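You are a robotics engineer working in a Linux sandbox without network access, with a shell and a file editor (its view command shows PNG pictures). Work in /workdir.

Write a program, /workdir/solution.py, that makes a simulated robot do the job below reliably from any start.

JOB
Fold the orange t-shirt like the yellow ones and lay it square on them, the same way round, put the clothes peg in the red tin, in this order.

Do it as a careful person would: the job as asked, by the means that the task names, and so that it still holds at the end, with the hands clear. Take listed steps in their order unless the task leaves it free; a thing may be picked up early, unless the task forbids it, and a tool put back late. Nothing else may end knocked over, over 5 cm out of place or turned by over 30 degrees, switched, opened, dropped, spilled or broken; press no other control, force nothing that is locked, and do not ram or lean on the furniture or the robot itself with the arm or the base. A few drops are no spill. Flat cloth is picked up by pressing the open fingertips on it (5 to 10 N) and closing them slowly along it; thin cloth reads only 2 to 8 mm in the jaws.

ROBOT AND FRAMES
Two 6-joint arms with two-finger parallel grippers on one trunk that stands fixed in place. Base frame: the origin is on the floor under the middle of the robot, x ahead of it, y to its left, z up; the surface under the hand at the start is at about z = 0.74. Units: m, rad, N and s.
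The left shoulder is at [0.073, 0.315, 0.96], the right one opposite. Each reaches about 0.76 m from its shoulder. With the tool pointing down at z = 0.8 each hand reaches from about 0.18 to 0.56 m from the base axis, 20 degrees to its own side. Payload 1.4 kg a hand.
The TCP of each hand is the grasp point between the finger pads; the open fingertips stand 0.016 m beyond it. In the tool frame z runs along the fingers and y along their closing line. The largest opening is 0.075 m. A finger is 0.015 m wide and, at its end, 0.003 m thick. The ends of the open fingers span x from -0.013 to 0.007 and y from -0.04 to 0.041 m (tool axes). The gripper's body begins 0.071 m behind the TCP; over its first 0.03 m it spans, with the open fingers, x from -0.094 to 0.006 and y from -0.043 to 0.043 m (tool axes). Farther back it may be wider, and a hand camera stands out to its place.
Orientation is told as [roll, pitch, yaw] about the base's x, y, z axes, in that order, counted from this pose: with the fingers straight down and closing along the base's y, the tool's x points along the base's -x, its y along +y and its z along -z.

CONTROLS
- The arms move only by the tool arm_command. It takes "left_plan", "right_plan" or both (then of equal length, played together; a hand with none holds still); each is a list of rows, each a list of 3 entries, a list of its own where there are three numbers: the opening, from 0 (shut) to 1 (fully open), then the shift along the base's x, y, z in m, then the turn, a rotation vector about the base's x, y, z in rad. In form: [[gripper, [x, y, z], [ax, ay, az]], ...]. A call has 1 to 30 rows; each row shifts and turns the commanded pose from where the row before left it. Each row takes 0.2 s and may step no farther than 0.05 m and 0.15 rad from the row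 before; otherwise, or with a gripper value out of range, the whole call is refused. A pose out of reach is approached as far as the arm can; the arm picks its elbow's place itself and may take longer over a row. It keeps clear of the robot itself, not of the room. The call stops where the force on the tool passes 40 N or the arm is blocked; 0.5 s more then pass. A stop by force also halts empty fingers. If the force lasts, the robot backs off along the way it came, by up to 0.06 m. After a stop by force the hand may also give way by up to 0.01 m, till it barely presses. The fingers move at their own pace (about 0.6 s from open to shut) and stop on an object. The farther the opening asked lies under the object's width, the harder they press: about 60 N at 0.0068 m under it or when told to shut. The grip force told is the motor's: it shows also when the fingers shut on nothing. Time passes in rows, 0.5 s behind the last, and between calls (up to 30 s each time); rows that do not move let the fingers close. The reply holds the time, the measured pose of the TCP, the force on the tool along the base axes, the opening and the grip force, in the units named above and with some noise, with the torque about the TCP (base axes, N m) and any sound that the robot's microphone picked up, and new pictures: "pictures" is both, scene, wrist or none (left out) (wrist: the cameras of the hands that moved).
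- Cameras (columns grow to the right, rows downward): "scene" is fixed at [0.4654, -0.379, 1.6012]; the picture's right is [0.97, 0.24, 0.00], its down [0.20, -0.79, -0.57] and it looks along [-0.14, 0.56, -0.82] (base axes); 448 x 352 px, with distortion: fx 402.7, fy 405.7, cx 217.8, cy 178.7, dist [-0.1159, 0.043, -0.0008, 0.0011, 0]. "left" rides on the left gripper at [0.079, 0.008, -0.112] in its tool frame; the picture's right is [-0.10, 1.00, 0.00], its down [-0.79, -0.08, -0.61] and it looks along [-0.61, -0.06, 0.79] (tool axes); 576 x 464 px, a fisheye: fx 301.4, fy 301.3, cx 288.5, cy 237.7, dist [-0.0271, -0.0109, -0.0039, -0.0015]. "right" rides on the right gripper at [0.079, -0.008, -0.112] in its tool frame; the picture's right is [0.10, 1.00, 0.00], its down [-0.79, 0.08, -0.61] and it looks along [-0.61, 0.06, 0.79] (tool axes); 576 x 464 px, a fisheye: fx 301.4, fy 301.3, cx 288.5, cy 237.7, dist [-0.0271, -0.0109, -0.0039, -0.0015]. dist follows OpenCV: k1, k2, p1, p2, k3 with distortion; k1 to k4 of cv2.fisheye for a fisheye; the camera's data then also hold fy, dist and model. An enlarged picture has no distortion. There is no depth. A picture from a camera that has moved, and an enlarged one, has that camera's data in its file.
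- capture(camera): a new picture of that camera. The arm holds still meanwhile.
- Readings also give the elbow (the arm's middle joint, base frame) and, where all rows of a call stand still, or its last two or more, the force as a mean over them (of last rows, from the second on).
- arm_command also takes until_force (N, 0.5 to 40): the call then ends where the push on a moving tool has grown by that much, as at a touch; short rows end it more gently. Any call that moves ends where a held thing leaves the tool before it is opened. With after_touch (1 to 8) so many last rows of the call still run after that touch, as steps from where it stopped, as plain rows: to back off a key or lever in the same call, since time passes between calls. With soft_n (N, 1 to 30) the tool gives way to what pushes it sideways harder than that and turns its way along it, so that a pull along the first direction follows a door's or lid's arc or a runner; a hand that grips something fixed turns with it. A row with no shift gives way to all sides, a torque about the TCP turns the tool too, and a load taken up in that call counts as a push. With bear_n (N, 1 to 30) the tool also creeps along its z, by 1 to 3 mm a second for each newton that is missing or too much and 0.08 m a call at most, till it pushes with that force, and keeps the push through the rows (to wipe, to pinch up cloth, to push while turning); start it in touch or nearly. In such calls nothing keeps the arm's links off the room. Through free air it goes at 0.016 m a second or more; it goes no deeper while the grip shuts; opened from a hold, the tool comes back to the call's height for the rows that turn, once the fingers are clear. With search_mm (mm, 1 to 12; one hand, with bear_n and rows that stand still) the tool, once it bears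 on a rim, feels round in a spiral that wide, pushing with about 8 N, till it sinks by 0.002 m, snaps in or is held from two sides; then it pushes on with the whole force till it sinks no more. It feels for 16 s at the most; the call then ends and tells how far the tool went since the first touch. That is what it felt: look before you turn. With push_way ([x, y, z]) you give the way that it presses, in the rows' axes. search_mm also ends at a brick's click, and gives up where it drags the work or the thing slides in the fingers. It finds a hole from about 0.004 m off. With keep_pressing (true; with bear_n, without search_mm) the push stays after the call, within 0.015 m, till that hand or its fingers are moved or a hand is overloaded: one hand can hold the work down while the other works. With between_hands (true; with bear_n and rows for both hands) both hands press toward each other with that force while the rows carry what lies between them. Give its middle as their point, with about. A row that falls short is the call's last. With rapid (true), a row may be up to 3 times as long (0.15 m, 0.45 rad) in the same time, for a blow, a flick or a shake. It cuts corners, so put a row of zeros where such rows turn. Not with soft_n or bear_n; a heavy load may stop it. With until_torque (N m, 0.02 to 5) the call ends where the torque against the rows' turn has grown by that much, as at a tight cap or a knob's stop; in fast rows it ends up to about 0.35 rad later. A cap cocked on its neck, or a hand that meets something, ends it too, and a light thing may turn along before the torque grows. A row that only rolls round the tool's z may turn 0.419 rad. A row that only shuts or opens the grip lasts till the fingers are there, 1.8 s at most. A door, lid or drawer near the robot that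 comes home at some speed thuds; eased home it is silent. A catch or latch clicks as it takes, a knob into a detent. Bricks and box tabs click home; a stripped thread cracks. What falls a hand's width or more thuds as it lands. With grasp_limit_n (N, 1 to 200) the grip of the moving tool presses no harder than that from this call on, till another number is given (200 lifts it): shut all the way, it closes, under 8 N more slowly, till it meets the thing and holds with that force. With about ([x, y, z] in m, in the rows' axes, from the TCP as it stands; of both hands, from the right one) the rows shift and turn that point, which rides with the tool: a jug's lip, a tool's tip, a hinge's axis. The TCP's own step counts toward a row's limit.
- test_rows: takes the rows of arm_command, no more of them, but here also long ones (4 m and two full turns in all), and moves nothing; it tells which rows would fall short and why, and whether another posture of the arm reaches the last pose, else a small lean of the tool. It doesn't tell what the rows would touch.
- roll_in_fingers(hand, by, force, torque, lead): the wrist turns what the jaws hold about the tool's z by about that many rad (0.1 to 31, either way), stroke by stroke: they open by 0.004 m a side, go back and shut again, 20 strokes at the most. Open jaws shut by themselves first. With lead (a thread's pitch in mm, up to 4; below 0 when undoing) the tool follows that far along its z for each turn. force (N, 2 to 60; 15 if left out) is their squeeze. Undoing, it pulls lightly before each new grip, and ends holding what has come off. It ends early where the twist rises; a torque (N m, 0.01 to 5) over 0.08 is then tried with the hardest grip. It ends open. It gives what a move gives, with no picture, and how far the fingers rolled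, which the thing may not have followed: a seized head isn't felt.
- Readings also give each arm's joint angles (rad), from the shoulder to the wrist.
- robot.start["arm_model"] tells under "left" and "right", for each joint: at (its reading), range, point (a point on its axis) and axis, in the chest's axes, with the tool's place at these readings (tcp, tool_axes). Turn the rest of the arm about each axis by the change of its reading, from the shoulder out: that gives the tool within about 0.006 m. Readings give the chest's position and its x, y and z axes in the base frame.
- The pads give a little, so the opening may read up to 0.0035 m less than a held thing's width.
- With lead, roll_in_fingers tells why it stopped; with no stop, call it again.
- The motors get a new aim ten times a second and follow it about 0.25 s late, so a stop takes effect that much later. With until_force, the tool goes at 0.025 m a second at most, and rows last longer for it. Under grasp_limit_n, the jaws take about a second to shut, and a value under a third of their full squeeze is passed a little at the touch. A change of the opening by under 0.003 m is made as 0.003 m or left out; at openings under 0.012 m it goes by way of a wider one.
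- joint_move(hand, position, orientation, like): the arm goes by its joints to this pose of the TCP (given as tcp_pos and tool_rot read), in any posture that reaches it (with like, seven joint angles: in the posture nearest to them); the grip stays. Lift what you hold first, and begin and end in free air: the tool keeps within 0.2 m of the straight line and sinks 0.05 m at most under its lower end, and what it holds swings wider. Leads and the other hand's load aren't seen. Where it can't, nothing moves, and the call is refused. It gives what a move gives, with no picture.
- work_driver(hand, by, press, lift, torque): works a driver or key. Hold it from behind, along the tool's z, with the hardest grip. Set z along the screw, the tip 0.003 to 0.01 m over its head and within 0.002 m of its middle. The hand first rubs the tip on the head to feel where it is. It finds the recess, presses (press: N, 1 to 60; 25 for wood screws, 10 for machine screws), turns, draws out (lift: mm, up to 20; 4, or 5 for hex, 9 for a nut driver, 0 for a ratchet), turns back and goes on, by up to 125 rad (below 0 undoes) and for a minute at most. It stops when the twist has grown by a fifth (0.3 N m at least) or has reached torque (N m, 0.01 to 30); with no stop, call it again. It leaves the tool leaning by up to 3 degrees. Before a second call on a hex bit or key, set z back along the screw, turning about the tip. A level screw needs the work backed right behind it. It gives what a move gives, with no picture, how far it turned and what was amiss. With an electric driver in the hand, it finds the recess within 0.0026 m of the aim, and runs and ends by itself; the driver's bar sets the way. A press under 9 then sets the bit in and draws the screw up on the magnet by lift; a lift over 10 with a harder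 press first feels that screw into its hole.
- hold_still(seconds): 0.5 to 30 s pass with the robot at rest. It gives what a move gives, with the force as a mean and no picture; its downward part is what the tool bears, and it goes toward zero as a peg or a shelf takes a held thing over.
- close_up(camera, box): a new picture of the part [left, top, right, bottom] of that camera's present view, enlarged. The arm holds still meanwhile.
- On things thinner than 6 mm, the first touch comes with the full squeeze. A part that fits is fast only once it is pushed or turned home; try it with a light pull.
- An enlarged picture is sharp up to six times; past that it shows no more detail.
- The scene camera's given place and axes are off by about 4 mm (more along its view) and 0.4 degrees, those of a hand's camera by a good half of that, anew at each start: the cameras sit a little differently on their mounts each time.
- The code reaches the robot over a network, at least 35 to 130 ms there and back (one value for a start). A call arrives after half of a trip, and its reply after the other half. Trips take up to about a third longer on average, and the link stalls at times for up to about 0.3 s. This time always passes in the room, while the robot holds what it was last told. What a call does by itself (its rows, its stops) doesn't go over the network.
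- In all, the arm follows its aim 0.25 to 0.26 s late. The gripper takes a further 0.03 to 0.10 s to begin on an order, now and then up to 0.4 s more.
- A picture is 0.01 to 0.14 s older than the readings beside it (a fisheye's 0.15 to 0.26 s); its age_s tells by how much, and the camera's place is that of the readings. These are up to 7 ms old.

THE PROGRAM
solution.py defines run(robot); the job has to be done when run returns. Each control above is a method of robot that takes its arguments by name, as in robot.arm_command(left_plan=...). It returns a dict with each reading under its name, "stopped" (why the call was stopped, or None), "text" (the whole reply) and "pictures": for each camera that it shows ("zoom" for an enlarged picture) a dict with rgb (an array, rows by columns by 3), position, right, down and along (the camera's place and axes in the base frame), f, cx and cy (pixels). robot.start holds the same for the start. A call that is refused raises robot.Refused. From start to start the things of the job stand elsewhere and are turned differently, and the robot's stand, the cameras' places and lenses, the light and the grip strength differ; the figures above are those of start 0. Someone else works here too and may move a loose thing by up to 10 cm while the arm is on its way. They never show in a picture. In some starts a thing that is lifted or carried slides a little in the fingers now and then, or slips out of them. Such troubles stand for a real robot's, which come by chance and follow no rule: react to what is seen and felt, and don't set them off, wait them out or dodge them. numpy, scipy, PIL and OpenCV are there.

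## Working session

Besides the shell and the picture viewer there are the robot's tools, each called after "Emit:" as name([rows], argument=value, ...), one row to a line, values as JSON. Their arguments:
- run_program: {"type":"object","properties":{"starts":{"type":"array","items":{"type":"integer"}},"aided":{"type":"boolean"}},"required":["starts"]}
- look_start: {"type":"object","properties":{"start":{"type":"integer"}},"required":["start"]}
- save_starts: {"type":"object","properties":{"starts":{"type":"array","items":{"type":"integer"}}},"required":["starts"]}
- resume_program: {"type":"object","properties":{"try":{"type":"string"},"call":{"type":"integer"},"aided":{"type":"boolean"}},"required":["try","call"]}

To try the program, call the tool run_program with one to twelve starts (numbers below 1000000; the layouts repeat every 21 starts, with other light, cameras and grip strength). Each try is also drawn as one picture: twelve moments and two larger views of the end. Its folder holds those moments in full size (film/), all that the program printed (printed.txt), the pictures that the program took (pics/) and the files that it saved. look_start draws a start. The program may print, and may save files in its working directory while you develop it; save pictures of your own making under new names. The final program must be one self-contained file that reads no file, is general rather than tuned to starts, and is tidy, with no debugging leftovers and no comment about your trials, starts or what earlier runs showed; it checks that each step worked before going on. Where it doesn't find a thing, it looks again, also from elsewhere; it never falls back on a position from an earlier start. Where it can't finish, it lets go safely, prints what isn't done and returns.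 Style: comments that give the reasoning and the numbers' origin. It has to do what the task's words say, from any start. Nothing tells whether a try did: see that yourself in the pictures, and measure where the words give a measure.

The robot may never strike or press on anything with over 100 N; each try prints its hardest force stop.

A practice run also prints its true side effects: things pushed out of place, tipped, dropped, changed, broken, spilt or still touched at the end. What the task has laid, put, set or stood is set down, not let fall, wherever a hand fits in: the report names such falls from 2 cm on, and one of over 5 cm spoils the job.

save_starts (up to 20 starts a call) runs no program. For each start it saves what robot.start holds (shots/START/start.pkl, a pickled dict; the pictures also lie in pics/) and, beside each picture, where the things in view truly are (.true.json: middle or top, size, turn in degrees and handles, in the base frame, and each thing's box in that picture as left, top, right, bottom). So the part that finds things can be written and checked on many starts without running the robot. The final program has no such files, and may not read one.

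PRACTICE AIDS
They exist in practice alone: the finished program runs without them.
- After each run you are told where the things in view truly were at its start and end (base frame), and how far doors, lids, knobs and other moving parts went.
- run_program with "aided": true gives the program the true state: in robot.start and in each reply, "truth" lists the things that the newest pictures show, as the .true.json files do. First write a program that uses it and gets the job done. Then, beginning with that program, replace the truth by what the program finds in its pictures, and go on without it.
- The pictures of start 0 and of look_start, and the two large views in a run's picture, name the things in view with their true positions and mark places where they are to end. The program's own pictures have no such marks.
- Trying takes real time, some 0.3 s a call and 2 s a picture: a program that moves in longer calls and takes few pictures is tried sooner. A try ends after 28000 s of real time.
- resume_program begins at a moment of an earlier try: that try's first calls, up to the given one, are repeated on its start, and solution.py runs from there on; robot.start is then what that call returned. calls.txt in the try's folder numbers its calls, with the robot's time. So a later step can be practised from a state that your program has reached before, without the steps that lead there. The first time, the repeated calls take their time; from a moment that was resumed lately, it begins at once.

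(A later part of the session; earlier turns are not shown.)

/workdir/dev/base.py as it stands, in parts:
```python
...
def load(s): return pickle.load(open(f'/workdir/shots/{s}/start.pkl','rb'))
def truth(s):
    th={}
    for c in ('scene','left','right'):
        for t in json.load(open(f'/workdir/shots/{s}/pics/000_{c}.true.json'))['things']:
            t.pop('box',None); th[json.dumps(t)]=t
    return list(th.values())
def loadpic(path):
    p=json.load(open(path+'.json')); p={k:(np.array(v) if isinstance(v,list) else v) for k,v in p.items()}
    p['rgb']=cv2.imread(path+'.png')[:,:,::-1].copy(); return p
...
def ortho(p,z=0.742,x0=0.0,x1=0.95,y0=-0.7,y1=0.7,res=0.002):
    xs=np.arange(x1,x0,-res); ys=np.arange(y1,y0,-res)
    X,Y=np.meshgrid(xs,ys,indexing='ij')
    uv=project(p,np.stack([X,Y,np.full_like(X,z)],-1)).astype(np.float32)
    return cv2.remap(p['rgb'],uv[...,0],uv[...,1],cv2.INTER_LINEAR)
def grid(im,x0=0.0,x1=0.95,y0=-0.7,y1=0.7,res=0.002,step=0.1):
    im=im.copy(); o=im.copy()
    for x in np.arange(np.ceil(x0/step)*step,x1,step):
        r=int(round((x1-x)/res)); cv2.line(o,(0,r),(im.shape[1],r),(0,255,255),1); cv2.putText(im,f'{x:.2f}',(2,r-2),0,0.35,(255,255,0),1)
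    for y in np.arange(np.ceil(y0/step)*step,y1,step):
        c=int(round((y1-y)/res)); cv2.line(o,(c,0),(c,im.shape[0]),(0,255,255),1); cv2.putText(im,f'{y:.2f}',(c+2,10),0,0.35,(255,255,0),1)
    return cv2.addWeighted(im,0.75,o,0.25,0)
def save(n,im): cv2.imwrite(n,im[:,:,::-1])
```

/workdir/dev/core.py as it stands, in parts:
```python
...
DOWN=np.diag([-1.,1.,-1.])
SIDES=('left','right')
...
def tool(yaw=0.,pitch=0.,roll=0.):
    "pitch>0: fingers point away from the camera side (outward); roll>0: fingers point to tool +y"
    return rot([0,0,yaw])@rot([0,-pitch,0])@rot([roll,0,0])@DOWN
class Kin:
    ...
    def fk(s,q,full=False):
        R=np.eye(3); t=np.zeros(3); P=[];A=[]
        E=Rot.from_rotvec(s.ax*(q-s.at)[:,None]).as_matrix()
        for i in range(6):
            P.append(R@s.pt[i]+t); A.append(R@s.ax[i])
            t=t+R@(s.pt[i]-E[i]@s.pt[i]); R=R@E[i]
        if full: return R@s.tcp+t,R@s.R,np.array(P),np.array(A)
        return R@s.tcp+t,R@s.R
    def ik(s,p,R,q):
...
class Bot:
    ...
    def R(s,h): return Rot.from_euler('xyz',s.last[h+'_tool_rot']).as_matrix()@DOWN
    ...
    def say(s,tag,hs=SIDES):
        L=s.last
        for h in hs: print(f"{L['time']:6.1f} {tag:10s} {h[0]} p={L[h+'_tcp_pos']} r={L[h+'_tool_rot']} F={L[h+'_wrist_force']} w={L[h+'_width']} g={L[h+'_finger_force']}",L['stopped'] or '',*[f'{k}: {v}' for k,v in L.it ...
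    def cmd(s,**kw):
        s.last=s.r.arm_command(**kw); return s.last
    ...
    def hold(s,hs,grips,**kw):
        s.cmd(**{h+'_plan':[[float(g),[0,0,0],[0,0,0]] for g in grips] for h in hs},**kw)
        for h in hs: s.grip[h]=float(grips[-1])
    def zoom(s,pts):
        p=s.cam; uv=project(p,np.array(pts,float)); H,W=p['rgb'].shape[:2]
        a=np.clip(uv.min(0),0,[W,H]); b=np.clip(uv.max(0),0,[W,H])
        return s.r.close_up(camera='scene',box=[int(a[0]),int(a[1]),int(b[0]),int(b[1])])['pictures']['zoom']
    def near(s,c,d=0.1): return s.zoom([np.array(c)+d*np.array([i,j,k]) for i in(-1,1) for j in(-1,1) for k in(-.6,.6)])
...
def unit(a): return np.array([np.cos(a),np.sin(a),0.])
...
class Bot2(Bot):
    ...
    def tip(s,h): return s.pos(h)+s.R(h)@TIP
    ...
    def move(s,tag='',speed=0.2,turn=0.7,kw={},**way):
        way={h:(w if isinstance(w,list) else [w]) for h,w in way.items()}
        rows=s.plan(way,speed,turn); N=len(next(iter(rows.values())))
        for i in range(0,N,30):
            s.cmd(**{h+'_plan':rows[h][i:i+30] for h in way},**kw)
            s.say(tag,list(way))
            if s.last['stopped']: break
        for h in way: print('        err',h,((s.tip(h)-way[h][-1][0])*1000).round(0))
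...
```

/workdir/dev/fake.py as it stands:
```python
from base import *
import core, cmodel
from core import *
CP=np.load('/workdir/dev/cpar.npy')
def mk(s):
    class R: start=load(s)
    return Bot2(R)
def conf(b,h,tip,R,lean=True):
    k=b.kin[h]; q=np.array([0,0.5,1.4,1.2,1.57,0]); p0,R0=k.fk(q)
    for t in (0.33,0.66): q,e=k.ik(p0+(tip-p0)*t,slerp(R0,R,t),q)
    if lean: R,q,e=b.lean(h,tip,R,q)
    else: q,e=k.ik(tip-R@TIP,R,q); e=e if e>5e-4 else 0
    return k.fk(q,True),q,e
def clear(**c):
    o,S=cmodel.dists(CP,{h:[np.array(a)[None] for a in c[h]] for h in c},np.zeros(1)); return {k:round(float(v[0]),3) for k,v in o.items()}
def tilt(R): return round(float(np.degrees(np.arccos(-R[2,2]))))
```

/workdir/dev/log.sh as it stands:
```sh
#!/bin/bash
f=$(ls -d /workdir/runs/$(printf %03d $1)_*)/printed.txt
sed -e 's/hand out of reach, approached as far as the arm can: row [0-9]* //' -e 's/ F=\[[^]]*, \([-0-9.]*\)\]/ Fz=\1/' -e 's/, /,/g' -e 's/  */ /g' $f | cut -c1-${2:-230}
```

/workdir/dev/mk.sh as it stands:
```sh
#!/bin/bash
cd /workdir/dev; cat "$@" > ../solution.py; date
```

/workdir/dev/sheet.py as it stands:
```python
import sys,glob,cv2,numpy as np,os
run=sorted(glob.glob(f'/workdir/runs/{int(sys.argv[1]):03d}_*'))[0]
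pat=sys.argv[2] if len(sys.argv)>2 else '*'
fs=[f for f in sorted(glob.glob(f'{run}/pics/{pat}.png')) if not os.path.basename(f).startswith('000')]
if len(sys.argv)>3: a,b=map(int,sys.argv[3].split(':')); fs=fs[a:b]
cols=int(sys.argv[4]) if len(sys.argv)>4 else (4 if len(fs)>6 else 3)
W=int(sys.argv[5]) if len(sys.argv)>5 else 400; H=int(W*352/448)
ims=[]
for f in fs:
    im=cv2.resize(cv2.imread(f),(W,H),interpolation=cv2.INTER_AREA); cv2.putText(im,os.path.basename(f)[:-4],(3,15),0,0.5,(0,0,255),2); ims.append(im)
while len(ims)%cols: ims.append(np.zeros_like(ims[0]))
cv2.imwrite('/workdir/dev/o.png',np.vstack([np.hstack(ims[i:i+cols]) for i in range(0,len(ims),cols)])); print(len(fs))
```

```bash
cd /workdir/dev; cat > ov.py <<'E'
import sys,glob
from base import *
run=sorted(glob.glob(f'/workdir/runs/{int(sys.argv[1]):03d}_*'))[0]
x0,x1,y0,y1,z=map(float,sys.argv[2].split(','))
ims=[]
for n in sys.argv[3:]:
    p=loadpic(glob.glob(f'{run}/pics/{n}*.png')[0][:-4]); res=max(x1-x0,y1-y0)/(800 if len(sys.argv)==4 else 560)
    ims.append(grid(ortho(p,z,x0,x1,y0,y1,res),x0,x1,y0,y1,res,0.05))
save('/workdir/dev/o.png',np.hstack(ims))
E
python3 ov.py 7 0.15,0.68,-0.4,0.15,0.747 031; tail -1 ../runs/007_start4/printed.txt
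```

```text
{'name': 'orange t-shirt', 'centre': [0.422, -0.13, 0.747], 'corners': [[0.344, 0.097, 0.754], [0.203, -0.016, 0.744], [0.485, -0.333, 0.745], [0.61, -0.222, 0.749]], 'top_z': 0.764, 'own_corners': [[0.3, 0.061, 0.742], [0.248, 0.022, 0.741], [0.502, -0.163, 0.741], [0.452, -0.259, 0.746]], 'lies_open': 0.52, 'neck': [0.548, -0.284, 0.742]}
```

View /workdir/dev/o.png

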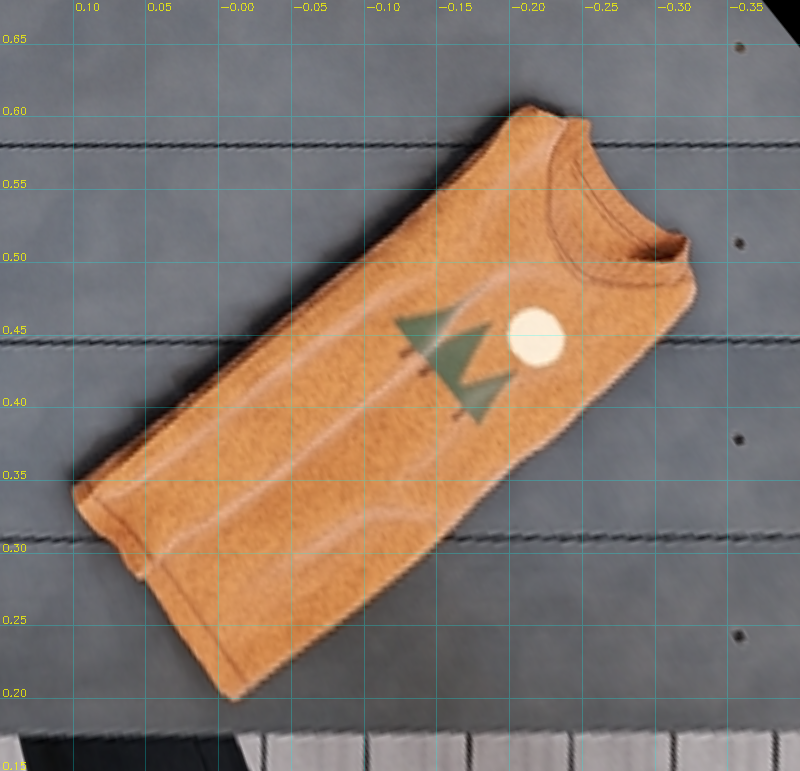

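```bash
cd /workdir/dev; cat > d2.py <<'E'
from fake import *
b=mk(4)
a=D(-49); u=unit(a); v=np.cross(UP,u); M=np.array([0.413,-0.111,0.745])
for name,RR in (('u',tool(a+np.pi/2,0.5)),('v',tool(a,0,0.2))):
    cl,ql,e=conf(b,'left',M+0.083*v,tool(a,0.2)); cr,qr,e2=conf(b,'right',M-0.075*v,RR)
    print(name,clear(left=cl,right=cr),tilt(cl[1]),tilt(cr[1]),e,e2,ql.round(2),qr.round(2))
for s in range(21):
    t=[x for x in truth(s) if x['name'].startswith('folded')]; t=max(t,key=lambda x:x['centre'][2])
    a=D(t['yaw']+90); u=unit(a); v=np.cross(UP,u); c=np.array(t['centre']); c[2]=0.797
    N=c-0.107*u; out=[]
    print(s,'a',round(np.degrees(a)),'L',(N+0.085*v)[:2].round(3),'R',(N-0.085*v)[:2].round(3),end=' ')
    for name,RR in (('u',tool(a+np.pi/2,0.5,-0.3)),('v',tool(a,-0.45,0.2))):
        for d in np.arange(0,0.08,0.003):
            cl,ql,e=conf(b,'left',N+d*u+0.085*v,tool(a,-0.45,0.2),False); cr,qr,e2=conf(b,'right',N+d*u-0.085*v,RR); k=clear(left=cl,right=cr)
            if min(k['left'],k['right'])>0.002 and not e: break
        F=N+0.24*u+0.22*UP
        cl2,_,e3=conf(b,'left',F+0.085*v,tool(a,0,0.1)); cr2,_,e4=conf(b,'right',F-0.085*v,RR)
        print('|',name,round(d,3),list(k.values()),tilt(cr[1]),round(e2,3),'far',clear(left=cl2,right=cr2)['arms'],tilt(cr2[1]),round(e4,3),end=' ')
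    print()
E
python3 d2.py
```

```text
u {'left': 0.214, 'right': 0.073, 'arms': 0.033} 13 29 0 0 [ 0.71  1.4   0.42  1.1   1.54 -0.14] [ 0.39  0.38  2.47 -0.18  1.42 -0.29]
v {'left': 0.214, 'right': 0.093, 'arms': 0.041} 13 11 0 0 [ 0.71  1.4   0.42  1.1   1.54 -0.14] [0.28 0.48 2.25 0.23 1.49 1.14]
0 a 10 L [0.184 0.429] R [0.213 0.262] | u 0.036 [0.048, 0.005, 0.041] 33 0 far 0.084 66 0 | v 0.0 [0.013, 0.034, 0.072] 36 0 far 0.095 76 0.022 
1 a -16 L [0.262 0.453] R [0.215 0.29 ] | u 0.042 [0.115, 0.004, 0.003] 33 0 far 0.077 53 0 | v 0.0 [0.074, 0.029, 0.045] 34 0 far 0.075 60 0 
2 a 1 L [0.176 0.435] R [0.178 0.265] | u 0.072 [0.071, 0.004, 0.028] 33 0 far 0.078 56 0 | v 0.0 [0.004, 0.006, 0.047] 33 0 far 0.082 66 0 
3 a 11 L [0.171 0.342] R [0.203 0.175] | u 0.045 [0.037, 0.003, 0.051] 33 0 far 0.073 49 0 | v 0.012 [0.004, 0.037, 0.049] 28 0 far 0.082 59 0 
4 a 2 L [0.226 0.39 ] R [0.232 0.22 ] | u 0.018 [0.068, 0.004, 0.043] 33 0 far 0.076 55 0 | v 0.0 [0.05, 0.057, 0.058] 31 0 far 0.081 65 0 
5 a -5 L [0.187 0.401] R [0.172 0.232] | u 0.078 [0.084, 0.001, 0.029] 33 0 far 0.071 46 0 | v 0.006 [0.012, 0.004, 0.04] 28 0 far 0.078 55 0 
6 a 8 L [0.187 0.351] R [0.211 0.183] | u 0.036 [0.047, 0.003, 0.049] 33 0 far 0.074 50 0 | v 0.0 [0.011, 0.034, 0.047] 28 0 far 0.081 60 0 
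7 a 6 L [0.241 0.366] R [0.258 0.197] | u 0.0 [0.066, 0.014, 0.058] 33 0 far 0.077 57 0 | v 0.0 [0.066, 0.082, 0.061] 30 0 far 0.082 68 0 
8 a -2 L [0.243 0.382] R [0.237 0.212] | u 0.015 [0.079, 0.004, 0.041] 33 0 far 0.075 52 0 | v 0.0 [0.064, 0.059, 0.052] 30 0 far 0.079 62 0 
9 a 7 L [0.187 0.39 ] R [0.208 0.222] | u 0.039 [0.05, 0.003, 0.04] 33 0 far 0.076 55 0 | v 0.0 [0.012, 0.032, 0.059] 30 0 far 0.082 66 0 
10 a -6 L [0.193 0.389] R [0.176 0.22 ] | u 0.078 [0.09, 0.004, 0.035] 33 0 far 0.068 44 0 | v 0.003 [0.015, 0.004, 0.038] 28 0 far 0.077 53 0 
11 a -3 L [0.212 0.397] R [0.203 0.228] | u 0.051 [0.083, 0.005, 0.035] 33 0 far 0.073 50 0 | v 0.0 [0.032, 0.024, 0.049] 29 0 far 0.079 59 0 
12 a 1 L [0.177 0.378] R [0.179 0.208] | u 0.072 [0.072, 0.005, 0.047] 33 0 far 0.071 46 0 | v 0.0 [0.004, 0.004, 0.042] 28 0 far 0.079 56 0 
13 a 5 L [0.25  0.354] R [0.265 0.185] | u 0.0 [0.076, 0.02, 0.061] 33 0 far 0.077 55 0 | v 0.0 [0.076, 0.089, 0.057] 29 0 far 0.081 66 0 
14 a 11 L [0.157 0.378] R [0.189 0.211] | u 0.06 [0.037, 0.004, 0.038] 33 0 far 0.076 54 0 | v 0.027 [0.005, 0.037, 0.062] 30 0 far 0.083 64 0 
15 a 3 L [0.187 0.446] R [0.196 0.277] | u 0.054 [0.065, 0.004, 0.028] 33 0 far 0.082 62 0 | v 0.0 [0.011, 0.021, 0.062] 36 0 far 0.084 73 0 
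16 a 2 L [0.17  0.508] R [0.176 0.338] | u 0.075 [0.079, 0.003, 0.012] 42 0 far 0.094 73 0 | v 0.003 [0.026, 0.005, 0.028] 47 0 far 0.161 71 0.034 
17 a -11 L [0.251 0.408] R [0.219 0.241] | u 0.036 [0.102, 0.004, 0.021] 33 0 far 0.072 49 0 | v 0.0 [0.067, 0.035, 0.049] 30 0 far 0.076 57 0 
18 a 6 L [0.178 0.395] R [0.195 0.226] | u 0.054 [0.056, 0.005, 0.043] 33 0 far 0.076 54 0 | v 0.0 [0.003, 0.02, 0.057] 30 0 far 0.082 65 0 
19 a -4 L [0.235 0.414] R [0.223 0.245] | u 0.03 [0.085, 0.005, 0.028] 33 0 far 0.076 54 0 | v 0.0 [0.055, 0.044, 0.058] 32 0 far 0.079 64 0 
20 a 12 L [0.168 0.462] R [0.203 0.296] | u 0.045 [0.042, 0.003, 0.028] 33 0 far 0.091 75 0 | v 0.0 [0.004, 0.022, 0.07] 41 0 far 0.204 59 0.085 
```

```bash
cd /workdir/dev; cat > e4.py <<'E'
def run(robot):
    b=Bot2(robot)
    a=D(-49); u=unit(a); v=np.cross(UP,u); M=np.array([0.413,-0.113,0.746])
    PL=M+0.083*v; PR=M-0.080*v; RL=tool(a,0.25); RR=tool(a,0.1,0.1)
    b.grip={'left':0.45,'right':0.45}
    b.move('over',speed=0.24,left=(PL+0.07*UP,RL),right=(PR+0.07*UP,RR))
    b.move('near',speed=0.1,left=(PL+0.018*UP,RL),right=(PR+0.018*UP,RR))
    b.move('near',speed=0.1,left=(PL+0.012*UP,RL),right=(PR+0.012*UP,RR),kw=dict(pictures='wrist'))
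    b.hold(SIDES,[0.45]*6,bear_n=7,push_way=[0,0,-1],pictures='wrist'); b.say('bear')
    b.hold(SIDES,[0.3,0],bear_n=7,push_way=[0,0,-1],pictures='wrist'); b.say('shut')
    b.near(M,0.13)
    W=np.linalg.norm((b.tip('left')-b.tip('right'))[:2]); print('W',W)
    def pair(C,a,pl,pr,rl=0.,rr=0.1):
        v=unit(a+np.pi/2); return (C+W/2*v,tool(a,pl,rl)),(C-W/2*v,tool(a,pr,rr))
    def both(tag,ls,**k): b.move(tag,left=[l[0] for l in ls],right=[l[1] for l in ls],**k)
    M=(b.tip('left')+b.tip('right'))/2
    both('lift',[pair(M+0.24*UP+[-0.02,0.03,0],a+0.1,0.3,0.1)],speed=0.15,kw=dict(pictures='both'))
    A=D(2); U=unit(A); N=np.array([0.336,0.309,0.782])-0.107*U
    F=N+0.25*U+0.235*UP
    both('carry',[pair(np.array([0.44,0.1,1.03]),-0.4,0.3,0.2),pair(F,A,0.3,0.2)],speed=0.15)
    Z=[N+i*U+j*np.cross(UP,U)+k*UP for i in (-0.03,0.3) for j in (-0.15,0.15) for k in (-0.04,0.15)]
    b.zoom(Z)
    both('lay',[pair(N+0.13*U+0.11*UP,A,0.,0.)],speed=0.1)
    b.zoom(Z)
    both('lay',[pair(N+0.015*UP,A,-0.4,-0.4,0.15,0.2)],speed=0.1,kw=dict(pictures='wrist'))
    b.zoom(Z)
    b.hold(SIDES,[0.25,0.25])
    b.zoom(Z)
    b.move('up',speed=0.1,left=[(b.tip('left')+0.05*UP+[0.0,0.01,0],b.R('left')),(np.array([0.24,0.42,0.97]),tool(0))],right=[(b.tip('right')+0.05*UP-[0,0.01,0],b.R('right')),(np.array([0.28,0.05,0.93]),tool(0.3))],kw=dict(pictures='wrist'))
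    b.zoom([N+i*U+j*np.cross(UP,U) for i in (-0.03,0.27) for j in (-0.13,0.13)])
    for t in robot.capture(camera='scene')['truth']:
        if 'shirt' in t['name']: print(t)
E
./mk.sh core.py e4.py
```

```text
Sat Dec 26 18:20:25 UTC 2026
```

Emit:
resume_program(try="007_start4", call=26, aided=true)

```text
start 4: the program ran to its end; ended at 79 s after 18 calls; force stops 0; side effects: none; picture: runs/008_start4/film.png
truly, at the start (base frame, m): orange t-shirt middle [0.492, -0.098, 0.742], its own corners (two of the hem, then the upper outer ends) [[0.234, 0.025, 0.742], [0.294, -0.303, 0.742], [0.65, -0.326, 0.743], [0.56, 0.171, 0.743]], the middle of its top edge [0.692, -0.062, 0.742], 100% lying open; clothes peg middle [0.515, 0.396, 0.747], turned -73.0 degrees; peg tin top [0.668, 0.339, 0.744], turned -112.0 degrees; folded yellow t-shirt middle [0.336, 0.309, 0.771], turned -88.0 degrees; folded yellow t-shirt middle [0.347, 0.302, 0.75], turned -90.0 degrees
truly, at the end (base frame, m): orange t-shirt middle [0.353, 0.299, 0.792], its own corners (two of the hem, then the upper outer ends) [[0.36, 0.326, 0.787], [0.375, 0.216, 0.774], [0.431, 0.267, 0.787], [0.429, 0.409, 0.77]], the middle of its top edge [0.471, 0.254, 0.767], 38% lying open; clothes peg middle [0.515, 0.396, 0.747], turned -73.0 degrees; peg tin top [0.668, 0.339, 0.744], turned -112.0 degrees; folded yellow t-shirt middle [0.336, 0.309, 0.771], turned -88.0 degrees; folded yellow t-shirt middle [0.347, 0.302, 0.75], turned -90.0 degrees
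112, -0.883] F=[-1.9, 0.1, 9.1] w=0.0335 g=0.0 
  61.8 shut       l p=[0.4641, -0.0525, 0.761] r=[-0.024, -0.229, -0.862] F=[2.7, -1.3, 8.9] w=0.0018 g=50.0 
  61.8 shut       r p=[0.3561, -0.1605, 0.7575] r=[0.129, -0.115, -0.881] F=[-2.5, -0.4, 9.0] w=0.0027 g=5.5 
W 0.15058301784413122
  64.6 lift       l p=[0.4429, -0.0288, 0.9587] r=[-0.009, -0.358, -0.793] F=[-1.3, -0.2, -1.6] w=0.0018 g=50.3 
  64.6 lift       r p=[0.3356, -0.1371, 0.9744] r=[0.061, -0.089, -0.764] F=[-0.4, -2.0, -2.3] w=0.0025 g=4.8 
        err left [  3.  -9. -39.]
        err right [ -3.  -4. -25.]
  68.6 carry      l p=[0.4731, 0.3906, 1.0548] r=[0.021, -0.349, 0.07] F=[-4.2, -2.4, -3.4] w=0.0018 g=49.9 
  68.6 carry      r p=[0.4648, 0.2192, 1.0315] r=[0.797, -0.618, -0.286] F=[-3.6, -4.0, -2.5] w=0.002 g=49.9 
        err left [ 4.  2. 26.]
        err right [ -6. -12.   8.]
  71.5 lay        l p=[0.3506, 0.3825, 0.8976] r=[-0.024, 0.051, 0.033] F=[4.0, -0.2, -0.8] w=0.0018 g=50.3 
  71.5 lay        r p=[0.3663, 0.2375, 0.9214] r=[0.54, -0.286, -0.011] F=[-1.1, -1.7, -0.4] w=0.002 g=50.3 
        err left [-3. -3. -9.]
        err right [11. 10. 19.]
  74.2 lay        l p=[0.2337, 0.3815, 0.8185] r=[0.124, 0.358, 0.011] F=[0.7, -0.3, 1.6] w=0.0018 g=50.2 
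  74.2 lay        r p=[0.2496, 0.2277, 0.8147] r=[0.413, 0.261, 0.113] F=[0.0, -0.3, -0.2] w=0.002 g=50.6  right hand out of reach, approached as far as the arm can: row 10 (row 10: the arm can't take that pose from this posture; short by 0.015 m and 0.07 rad)
        err left [5. 3. 7.]
        err right [17.  3.  5.]
  78.8 up         l p=[0.2345, 0.4238, 0.9702] r=[0.039, 0.038, 0.016] F=[0.5, -0.4, -0.2] w=0.0187 g=0.0 
  78.8 up         r p=[0.2633, 0.0579, 0.9285] r=[0.004, 0.054, 0.272] F=[2.2, 5.0, 0.6] w=0.019 g=0.0 
        err left [ -3.   4. -14.]
        err right [-15.   9. -16.]
{'name': 'orange t-shirt', 'centre': [0.353, 0.299, 0.792], 'corners': [[0.417, 0.436, 0.758], [0.218, 0.391, 0.795], [0.228, 0.226, 0.791], [0.455, 0.204, 0.782]], 'top_z': 0.821, 'own_corners': [[0.36, 0.326, 0.787], [0.375, 0.216, 0.774], [0.431, 0.267, 0.787], [0.429, 0.409, 0.77]], 'lies_open': 0.38, 'neck': [0.471, 0.254, 0.767]}
{'name': 'folded yellow t-shirt', 'centre': [0.336, 0.309, 0.771], 'size': [0.189, 0.229, 0.021], 'yaw': -88.0, 'tilt': 0, 'foot_top_z': [0.761, 0.782]}
{'name': 'folded yellow t-shirt', 'centre': [0.347, 0.302, 0.75], 'size': [0.189, 0.229, 0.021], 'yaw': -90.0, 'tilt': 0, 'foot_top_z': [0.738, 0.762]}
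```

```bash
cd /workdir; dev/log.sh 8 200 | head -22; python3 dev/sheet.py 8 '*zoom*' 0:20 3 448; ls runs/008*/pics/*.png | xargs -n1 basename | tr '\n' ' '
```

```text
 51.7 over l p=[0.4727,-0.0584,0.844] r=[0.0,-0.309,-0.818] Fz=-0.9 w=0.034 g=0.1 
 51.7 over r p=[0.3395,-0.1558,0.8471] r=[0.11,-0.061,-0.796] Fz=2.0 w=0.0335 g=0.1 
 err left [ 2. -5. 16.]
 err right [-9. 8. 17.]
 53.0 near l p=[0.4635,-0.0465,0.7749] r=[-0.005,-0.196,-0.859] Fz=0.4 w=0.034 g=0.0 
 53.0 near r p=[0.3494,-0.1603,0.7754] r=[0.103,-0.103,-0.879] Fz=1.4 w=0.0335 g=0.0 
 err left [-8. 8. -2.]
 err right [ 1. 3. -2.]
 53.8 near l p=[0.4628,-0.046,0.7626] r=[-0.009,-0.199,-0.859] Fz=3.5 w=0.034 g=0.1 
 53.8 near r p=[0.3525,-0.1614,0.7708] r=[0.117,-0.11,-0.883] Fz=1.2 w=0.0335 g=0.0 
 err left [-9. 8. -9.]
 err right [ 4. 2. -1.]
 55.6 bear l p=[0.4629,-0.0461,0.7617] r=[-0.009,-0.201,-0.859] Fz=6.3 w=0.034 g=0.0 
 55.6 bear r p=[0.3536,-0.161,0.7595] r=[0.119,-0.112,-0.883] Fz=9.1 w=0.0335 g=0.0 
 61.8 shut l p=[0.4641,-0.0525,0.761] r=[-0.024,-0.229,-0.862] Fz=8.9 w=0.0018 g=50.0 
 61.8 shut r p=[0.3561,-0.1605,0.7575] r=[0.129,-0.115,-0.881] Fz=9.0 w=0.0027 g=5.5 
W 0.15058301784413122
 64.6 lift l p=[0.4429,-0.0288,0.9587] r=[-0.009,-0.358,-0.793] Fz=-1.6 w=0.0018 g=50.3 
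 64.6 lift r p=[0.3356,-0.1371,0.9744] r=[0.061,-0.089,-0.764] Fz=-2.3 w=0.0025 g=4.8 
 err left [ 3. -9. -39.]
 err right [ -3. -4. -25.]
 68.6 carry l p=[0.4731,0.3906,1.0548] r=[0.021,-0.349,0.07] Fz=-3.4 w=0.0018 g=49.9 
6
033_scene.png 036_left.png 036_right.png 037_left.png 037_right.png 039_left.png 039_right.png 041_zoom.png 042_left.png 042_right.png 042_scene.png 044_zoom.png 047_zoom.png 048_left.png 048_right.png 049_zoom.png 051_zoom.png 052_left.png 052_right.png 054_zoom.png 055_scene.png 
```

View /workdir/dev/o.png

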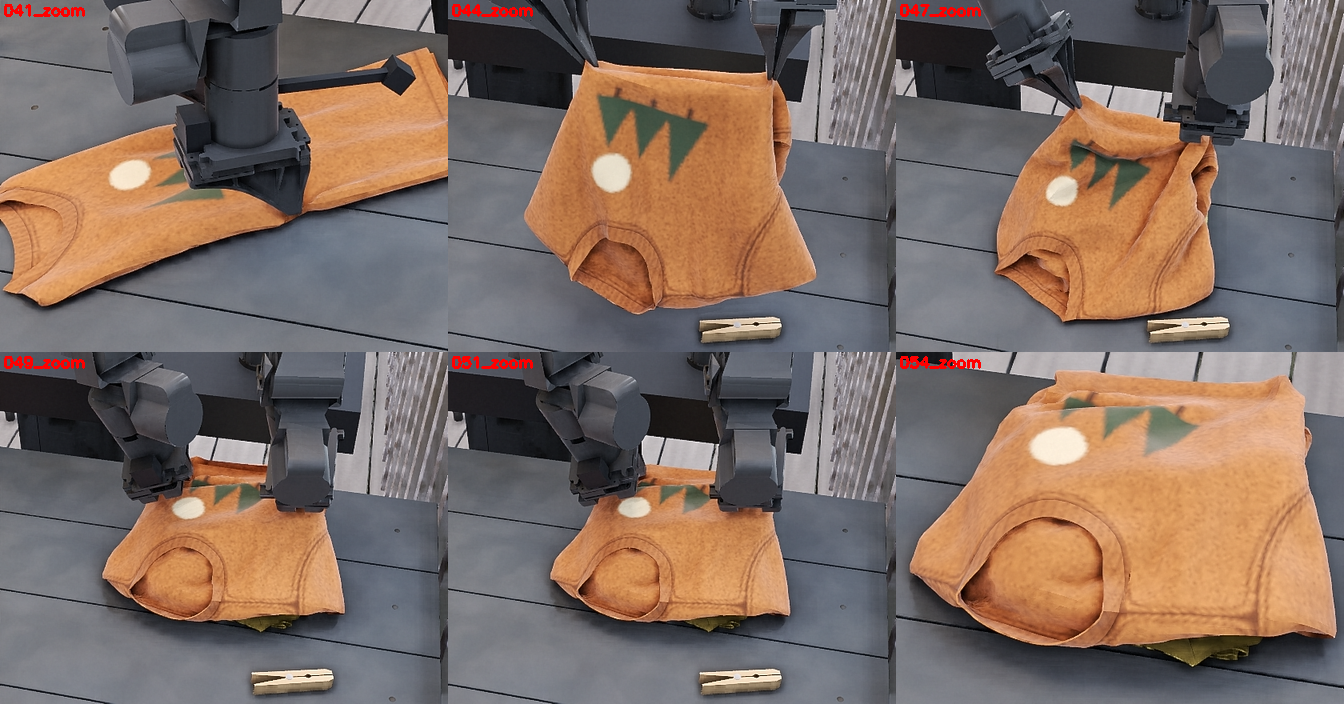

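```bash
cd /workdir; python3 - <<'E'
import cv2,numpy as np
R='runs/008_start4/pics/'
rows=[]
for h in('left','right'):
    rows.append(np.hstack([cv2.resize(cv2.imread(R+f'{n}_{h}.png')[90:390,120:460],(340,300)) for n in('037','039','042','048')]))
s=cv2.resize(cv2.imread(R+'042_scene.png')[20:220,20:280],(680,523)); 
rows.append(np.hstack([s,cv2.resize(cv2.imread(R+'052_right.png'),(680,523))]))
cv2.imwrite('dev/o.png',np.vstack(rows))
E
```

```text
(no output)
```

View /workdir/dev/o.png

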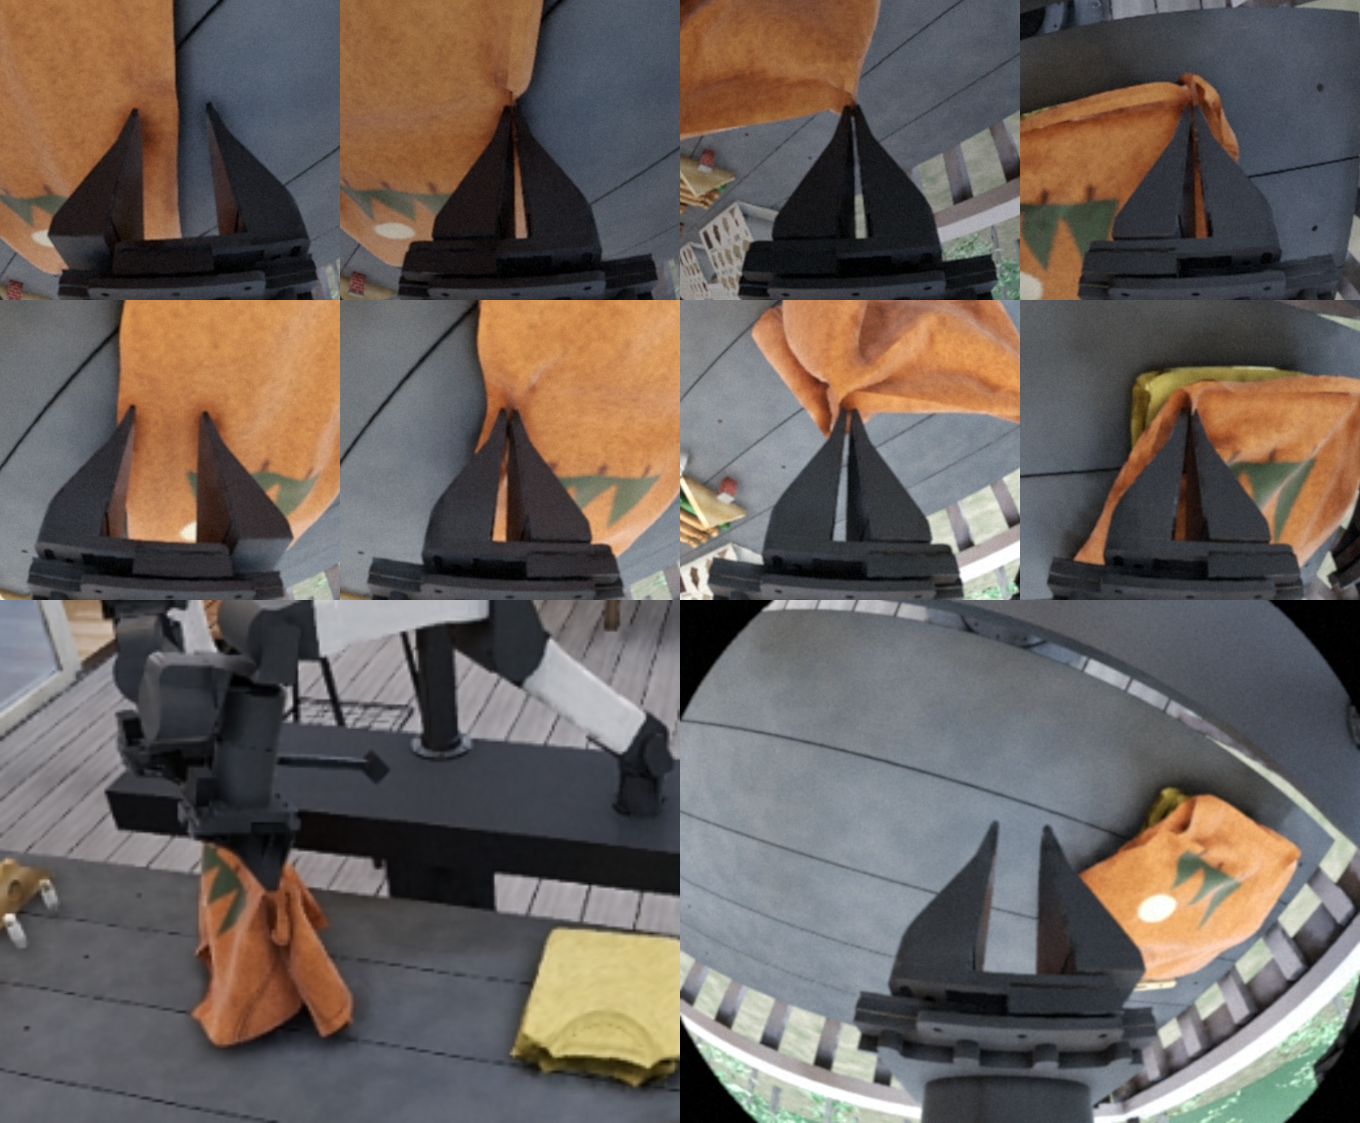

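```bash
cd /workdir/dev; cat > e5.py <<'E'
def run(robot):
    b=Bot2(robot)
    a=D(-49); u=unit(a); v=np.cross(UP,u); M=np.array([0.413,-0.113,0.746])
    PL=M-0.12*u+0.05*v; PR=M+0.02*u-0.05*v; RL=tool(a+np.pi/2,-0.1); RR=tool(a+np.pi/2,0.4)
    b.grip={'left':0.9,'right':0.6}
    b.move('over',speed=0.24,turn=0.74,left=(PL+0.07*UP,RL),right=(PR+0.07*UP,RR))
    b.move('near',speed=0.1,left=(PL+0.014*UP,RL),right=(PR+0.014*UP,RR))
    z=[0,0,0]
    def rows(g): return [[float(x),z,z] for x in g]
    b.cmd(left_plan=rows([0.9]*6),right_plan=rows([0.6]*6),bear_n=7,push_way=[0,0,-1],pictures='wrist'); b.say('bear')
    b.cmd(left_plan=rows(np.linspace(0.9,0.3,4)[1:]),right_plan=rows(np.linspace(0.6,0.3,4)[1:]),bear_n=7,push_way=[0,0,-1],pictures='wrist'); b.say('half')
    b.hold(SIDES,[0.17,0],bear_n=7,push_way=[0,0,-1],pictures='wrist'); b.say('shut')
    b.near(M-0.05*u,0.13)
    b.move('lift',speed=0.1,left=(b.tip('left')+0.08*UP,RL),right=(b.tip('right')+0.08*UP,RR),kw=dict(pictures='wrist'))
    b.near(M-0.05*u+0.03*UP,0.15)
    b.move('lift',speed=0.15,left=(b.tip('left')+0.17*UP,RL),right=(b.tip('right')+0.17*UP,RR),kw=dict(pictures='wrist'))
    b.near(M-0.05*u+0.13*UP,0.17)
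    print(robot.capture(camera='scene')['truth'][0])
E
./mk.sh core.py e5.py
```

```text
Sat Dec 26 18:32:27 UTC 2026
```

Emit:
resume_program(try="007_start4", call=26, aided=true)

```text
start 4: the program ran to its end; ended at 68 s after 11 calls; force stops 0; side effects: line tee is still touched; picture: runs/009_start4/film.png
truly, at the start (base frame, m): orange t-shirt middle [0.492, -0.098, 0.742], its own corners (two of the hem, then the upper outer ends) [[0.234, 0.025, 0.742], [0.294, -0.303, 0.742], [0.65, -0.326, 0.743], [0.56, 0.171, 0.743]], the middle of its top edge [0.692, -0.062, 0.742], 100% lying open; clothes peg middle [0.515, 0.396, 0.747], turned -73.0 degrees; peg tin top [0.668, 0.339, 0.744], turned -112.0 degrees; folded yellow t-shirt middle [0.336, 0.309, 0.771], turned -88.0 degrees; folded yellow t-shirt middle [0.347, 0.302, 0.75], turned -90.0 degrees
truly, at the end (base frame, m): orange t-shirt middle [0.386, -0.104, 0.877], its own corners (two of the hem, then the upper outer ends) [[0.354, 0.012, 0.886], [0.351, -0.063, 0.766], [0.403, -0.106, 0.839], [0.359, -0.106, 0.741]], the middle of its top edge [0.376, -0.153, 0.775], 16% lying open; clothes peg middle [0.515, 0.396, 0.747], turned -73.0 degrees; peg tin top [0.668, 0.339, 0.744], turned -112.0 degrees; folded yellow t-shirt middle [0.336, 0.309, 0.771], turned -88.0 degrees; folded yellow t-shirt middle [0.347, 0.302, 0.75], turned -90.0 degrees; porch post middle [0.37, -0.475, 0.764], turned -90.0 degrees; chimney middle [0.47, -0.475, 0.759], turned -90.0 degrees; porch post middle [0.29, -0.475, 0.764], turned -90.0 degrees; gable with a hole middle [0.295, -0.535, 0.777], turned 0.0 degrees; plain gable middle [0.475, -0.535, 0.777], turned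 0.0 degrees
  52.0 over       l p=[0.356, 0.0214, 0.8406] r=[-0.002, 0.092, 0.691] F=[-3.4, 2.2, -0.1] w=0.068 g=0.1 
  52.0 over       r p=[0.3768, -0.1653, 0.8419] r=[0.0, -0.37, 0.695] F=[0.2, 0.7, 2.1] w=0.0455 g=0.1 
        err left [-15.  12.  10.]
        err right [-6.  1. 14.]
  53.4 near       l p=[0.3721, 0.0084, 0.7751] r=[0.009, 0.098, 0.747] F=[-2.7, 2.7, 1.3] w=0.068 g=0.0 
  53.4 near       r p=[0.3805, -0.1635, 0.7709] r=[-0.005, -0.396, 0.737] F=[0.2, 1.1, 1.4] w=0.0455 g=0.0 
        err left [ 1. -1.  1.]
        err right [-2.  3. -1.]
  55.2 bear       l p=[0.3762, 0.0048, 0.7633] r=[-0.009, 0.096, 0.745] F=[-3.2, 1.8, 3.3] w=0.068 g=0.1 
  55.2 bear       r p=[0.3876, -0.1595, 0.7583] r=[-0.014, -0.428, 0.742] F=[-1.4, 0.7, 6.3] w=0.0455 g=0.0 
  58.2 half       l p=[0.3799, -0.0013, 0.7619] r=[-0.033, 0.112, 0.745] F=[-1.9, 2.3, 6.2] w=0.0213 g=1.8 
  58.2 half       r p=[0.3941, -0.1551, 0.7575] r=[-0.012, -0.465, 0.752] F=[-1.3, -1.3, 9.0] w=0.0235 g=0.1 
  64.2 shut       l p=[0.3805, -0.0032, 0.7616] r=[-0.04, 0.117, 0.745] F=[-2.2, 3.8, 9.7] w=0.0088 g=30.5 
  64.2 shut       r p=[0.3964, -0.1539, 0.7572] r=[-0.017, -0.475, 0.756] F=[-1.8, 0.1, 9.4] w=0.0065 g=20.1 
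  65.7 lift       l p=[0.3778, -0.0076, 0.7995] r=[0.014, 0.126, 0.738] F=[1.0, -0.8, -1.9] w=0.0088 g=30.3 
  65.7 lift       r p=[0.3821, -0.158, 0.8104] r=[0.037, -0.354, 0.719] F=[0.5, 0.4, -1.7] w=0.0063 g=19.2 
        err left [ -3.  -4. -42.]
        err right [-16.  -5. -28.]
  67.7 lift       l p=[0.3827, -0.0077, 0.9674] r=[-0.056, 0.087, 0.724] F=[0.4, -0.6, -0.8] w=0.0088 g=30.4 
  67.7 lift       r p=[0.3899, -0.1565, 0.9779] r=[0.005, -0.395, 0.712] F=[0.7, 0.1, -2.2] w=0.0063 g=18.5 
        err left [ 6. -0. -2.]
        err right [ 9.  1. -2.]
{'name': 'orange t-shirt', 'centre': [0.387, -0.104, 0.877], 'corners': [[0.377, 0.052, 0.916], [0.343, 0.029, 0.896], [0.361, -0.229, 0.797], [0.469, -0.19, 0.762]], 'top_z': 0.981, 'own_corners': [[0.355, 0.012, 0.886], [0.35, -0.063, 0.766], [0.405, -0.103, 0.84], [0.36, -0.106, 0.741]], 'lies_open': 0.16, 'neck': [0.377, -0.153, 0.775]}
```

```bash
cd /workdir; dev/log.sh 9 300; python3 - <<'E'
import cv2,numpy as np,glob
R='runs/009_start4/pics/'
rows=[]
for h in('left','right'):
    fs=sorted(glob.glob(R+f'*_{h}.png'))[-5:]
    rows.append(np.hstack([cv2.resize(cv2.imread(f)[60:360,130:450],(270,253)) for f in fs]))
rows.append(np.hstack([cv2.resize(cv2.imread(f),(450,353)) for f in sorted(glob.glob(R+'*zoom.png'))]))
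cv2.imwrite('dev/o.png',np.vstack(rows))
E
```

```text
 52.0 over l p=[0.356,0.0214,0.8406] r=[-0.002,0.092,0.691] Fz=-0.1 w=0.068 g=0.1 
 52.0 over r p=[0.3768,-0.1653,0.8419] r=[0.0,-0.37,0.695] Fz=2.1 w=0.0455 g=0.1 
 err left [-15. 12. 10.]
 err right [-6. 1. 14.]
 53.4 near l p=[0.3721,0.0084,0.7751] r=[0.009,0.098,0.747] Fz=1.3 w=0.068 g=0.0 
 53.4 near r p=[0.3805,-0.1635,0.7709] r=[-0.005,-0.396,0.737] Fz=1.4 w=0.0455 g=0.0 
 err left [ 1. -1. 1.]
 err right [-2. 3. -1.]
 55.2 bear l p=[0.3762,0.0048,0.7633] r=[-0.009,0.096,0.745] Fz=3.3 w=0.068 g=0.1 
 55.2 bear r p=[0.3876,-0.1595,0.7583] r=[-0.014,-0.428,0.742] Fz=6.3 w=0.0455 g=0.0 
 58.2 half l p=[0.3799,-0.0013,0.7619] r=[-0.033,0.112,0.745] Fz=6.2 w=0.0213 g=1.8 
 58.2 half r p=[0.3941,-0.1551,0.7575] r=[-0.012,-0.465,0.752] Fz=9.0 w=0.0235 g=0.1 
 64.2 shut l p=[0.3805,-0.0032,0.7616] r=[-0.04,0.117,0.745] Fz=9.7 w=0.0088 g=30.5 
 64.2 shut r p=[0.3964,-0.1539,0.7572] r=[-0.017,-0.475,0.756] Fz=9.4 w=0.0065 g=20.1 
 65.7 lift l p=[0.3778,-0.0076,0.7995] r=[0.014,0.126,0.738] Fz=-1.9 w=0.0088 g=30.3 
 65.7 lift r p=[0.3821,-0.158,0.8104] r=[0.037,-0.354,0.719] Fz=-1.7 w=0.0063 g=19.2 
 err left [ -3. -4. -42.]
 err right [-16. -5. -28.]
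 67.7 lift l p=[0.3827,-0.0077,0.9674] r=[-0.056,0.087,0.724] Fz=-0.8 w=0.0088 g=30.4 
 67.7 lift r p=[0.3899,-0.1565,0.9779] r=[0.005,-0.395,0.712] Fz=-2.2 w=0.0063 g=18.5 
 err left [ 6. -0. -2.]
 err right [ 9. 1. -2.]
{'name': 'orange t-shirt','centre': [0.387,-0.104,0.877],'corners': [[0.377,0.052,0.916],[0.343,0.029,0.896],[0.361,-0.229,0.797],[0.469,-0.19,0.762]],'top_z': 0.981,'own_corners': [[0.355,0.012,0.886],[0.35,-0.063,0.766],[0.405,-0.103,0.84],[0.36,-0.106,0.741]],'lies_open': 0.16,'neck': [0.377,-0.1
```

View /workdir/dev/o.png

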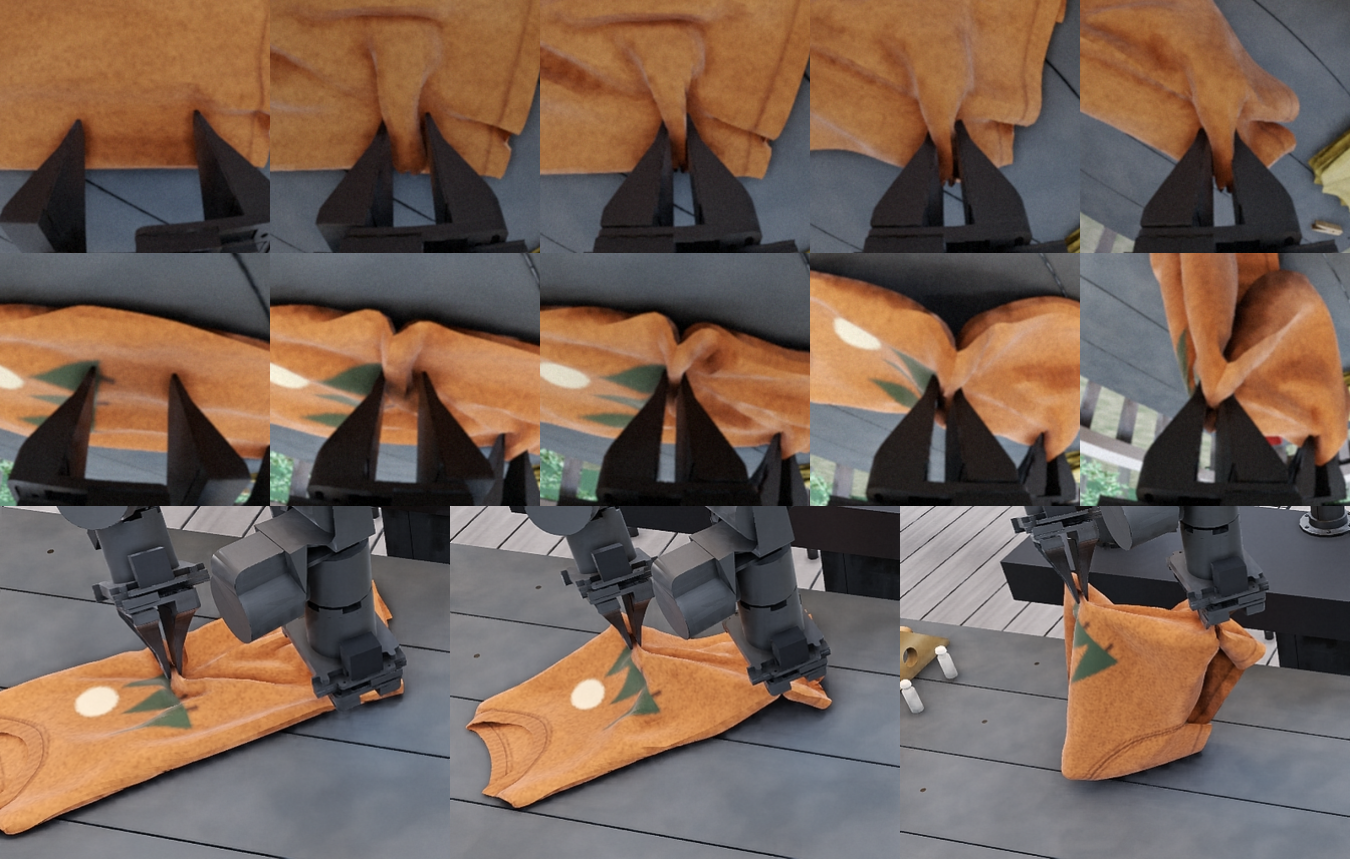

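```bash
cd /workdir/dev; python3 - <<'E'
from fake import *
b=mk(4); st=load(4)
k=Kin(st['arm_model']['right'],np.array(st['chest position']))
print(k.rng.round(2)); 
for q3 in (0,0.1,0.2,0.3,0.45,0.6,0.8,1.0):
    p,R,P,A=k.fk(np.array([0,1,q3,0,1.57,0]),True); print(q3,np.linalg.norm(P[3]-P[1]).round(4))
print(k.fk(np.array([0,1,1,0,1.57,0]),True)[2].round(3))
for tip,R in (([0.593,-0.2265,0.7822],[0.105,-0.072,-0.873]),([0.2496,0.2277,0.8147],[0.413,0.261,0.113]),([0.5846,-0.2264,1.0631],[0.599,-0.323,-0.928])):
    R=Rot.from_euler('xyz',R).as_matrix()@DOWN
    print(k.ik(np.array(tip),R,np.array([0.3,1,1,0.8,1.57,0.8])))
E
cat ../runs/008_start4/pics/042_left.json | head -c 900
```

```text
[[-2.58  3.02]
 [-1.54  2.06]
 [ 0.03  3.05]
 [-1.54  1.54]
 [ 0.03  3.11]
 [-2.06  2.06]]
0 0.5125
0.1 0.515
0.2 0.5161
0.3 0.516
0.45 0.5134
0.6 0.5079
0.8 0.4962
1.0 0.4794
[[ 0.06  -0.3    0.919]
 [ 0.08  -0.3    0.96 ]
 [ 0.302 -0.3    1.103]
 [ 0.55  -0.3    1.055]
 [ 0.634 -0.3    1.06 ]
 [ 0.649 -0.3    1.01 ]]
(array([0.06983855, 1.40555485, 0.32519253, 1.28299718, 1.56707314,
       0.93926506]), np.float64(0.0001848983062346992))
(array([1.03657108, 1.40946743, 0.31991185, 1.21347813, 1.12567603,
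       1.02376755]), np.float64(0.0001569845904390659))
(array([0.04210034, 0.58419863, 0.8824502 , 1.01029954, 1.46814373,
       0.90495081]), np.float64(0.0001270987581567092))
{"position": [0.3685, 0.059, 1.0351], "right": [0.7751, 0.6313, 0.0256], "down": [0.3167, -0.4232, 0.8489], "along": [0.5467, -0.6499, -0.528], "f": 301.4, "cx": 288.5, "cy": 237.7, "fy": 301.3, "dist": [-0.0271, -0.0109, -0.0039, -0.0015], "model": "fisheye", "age_s": 0.211}
```

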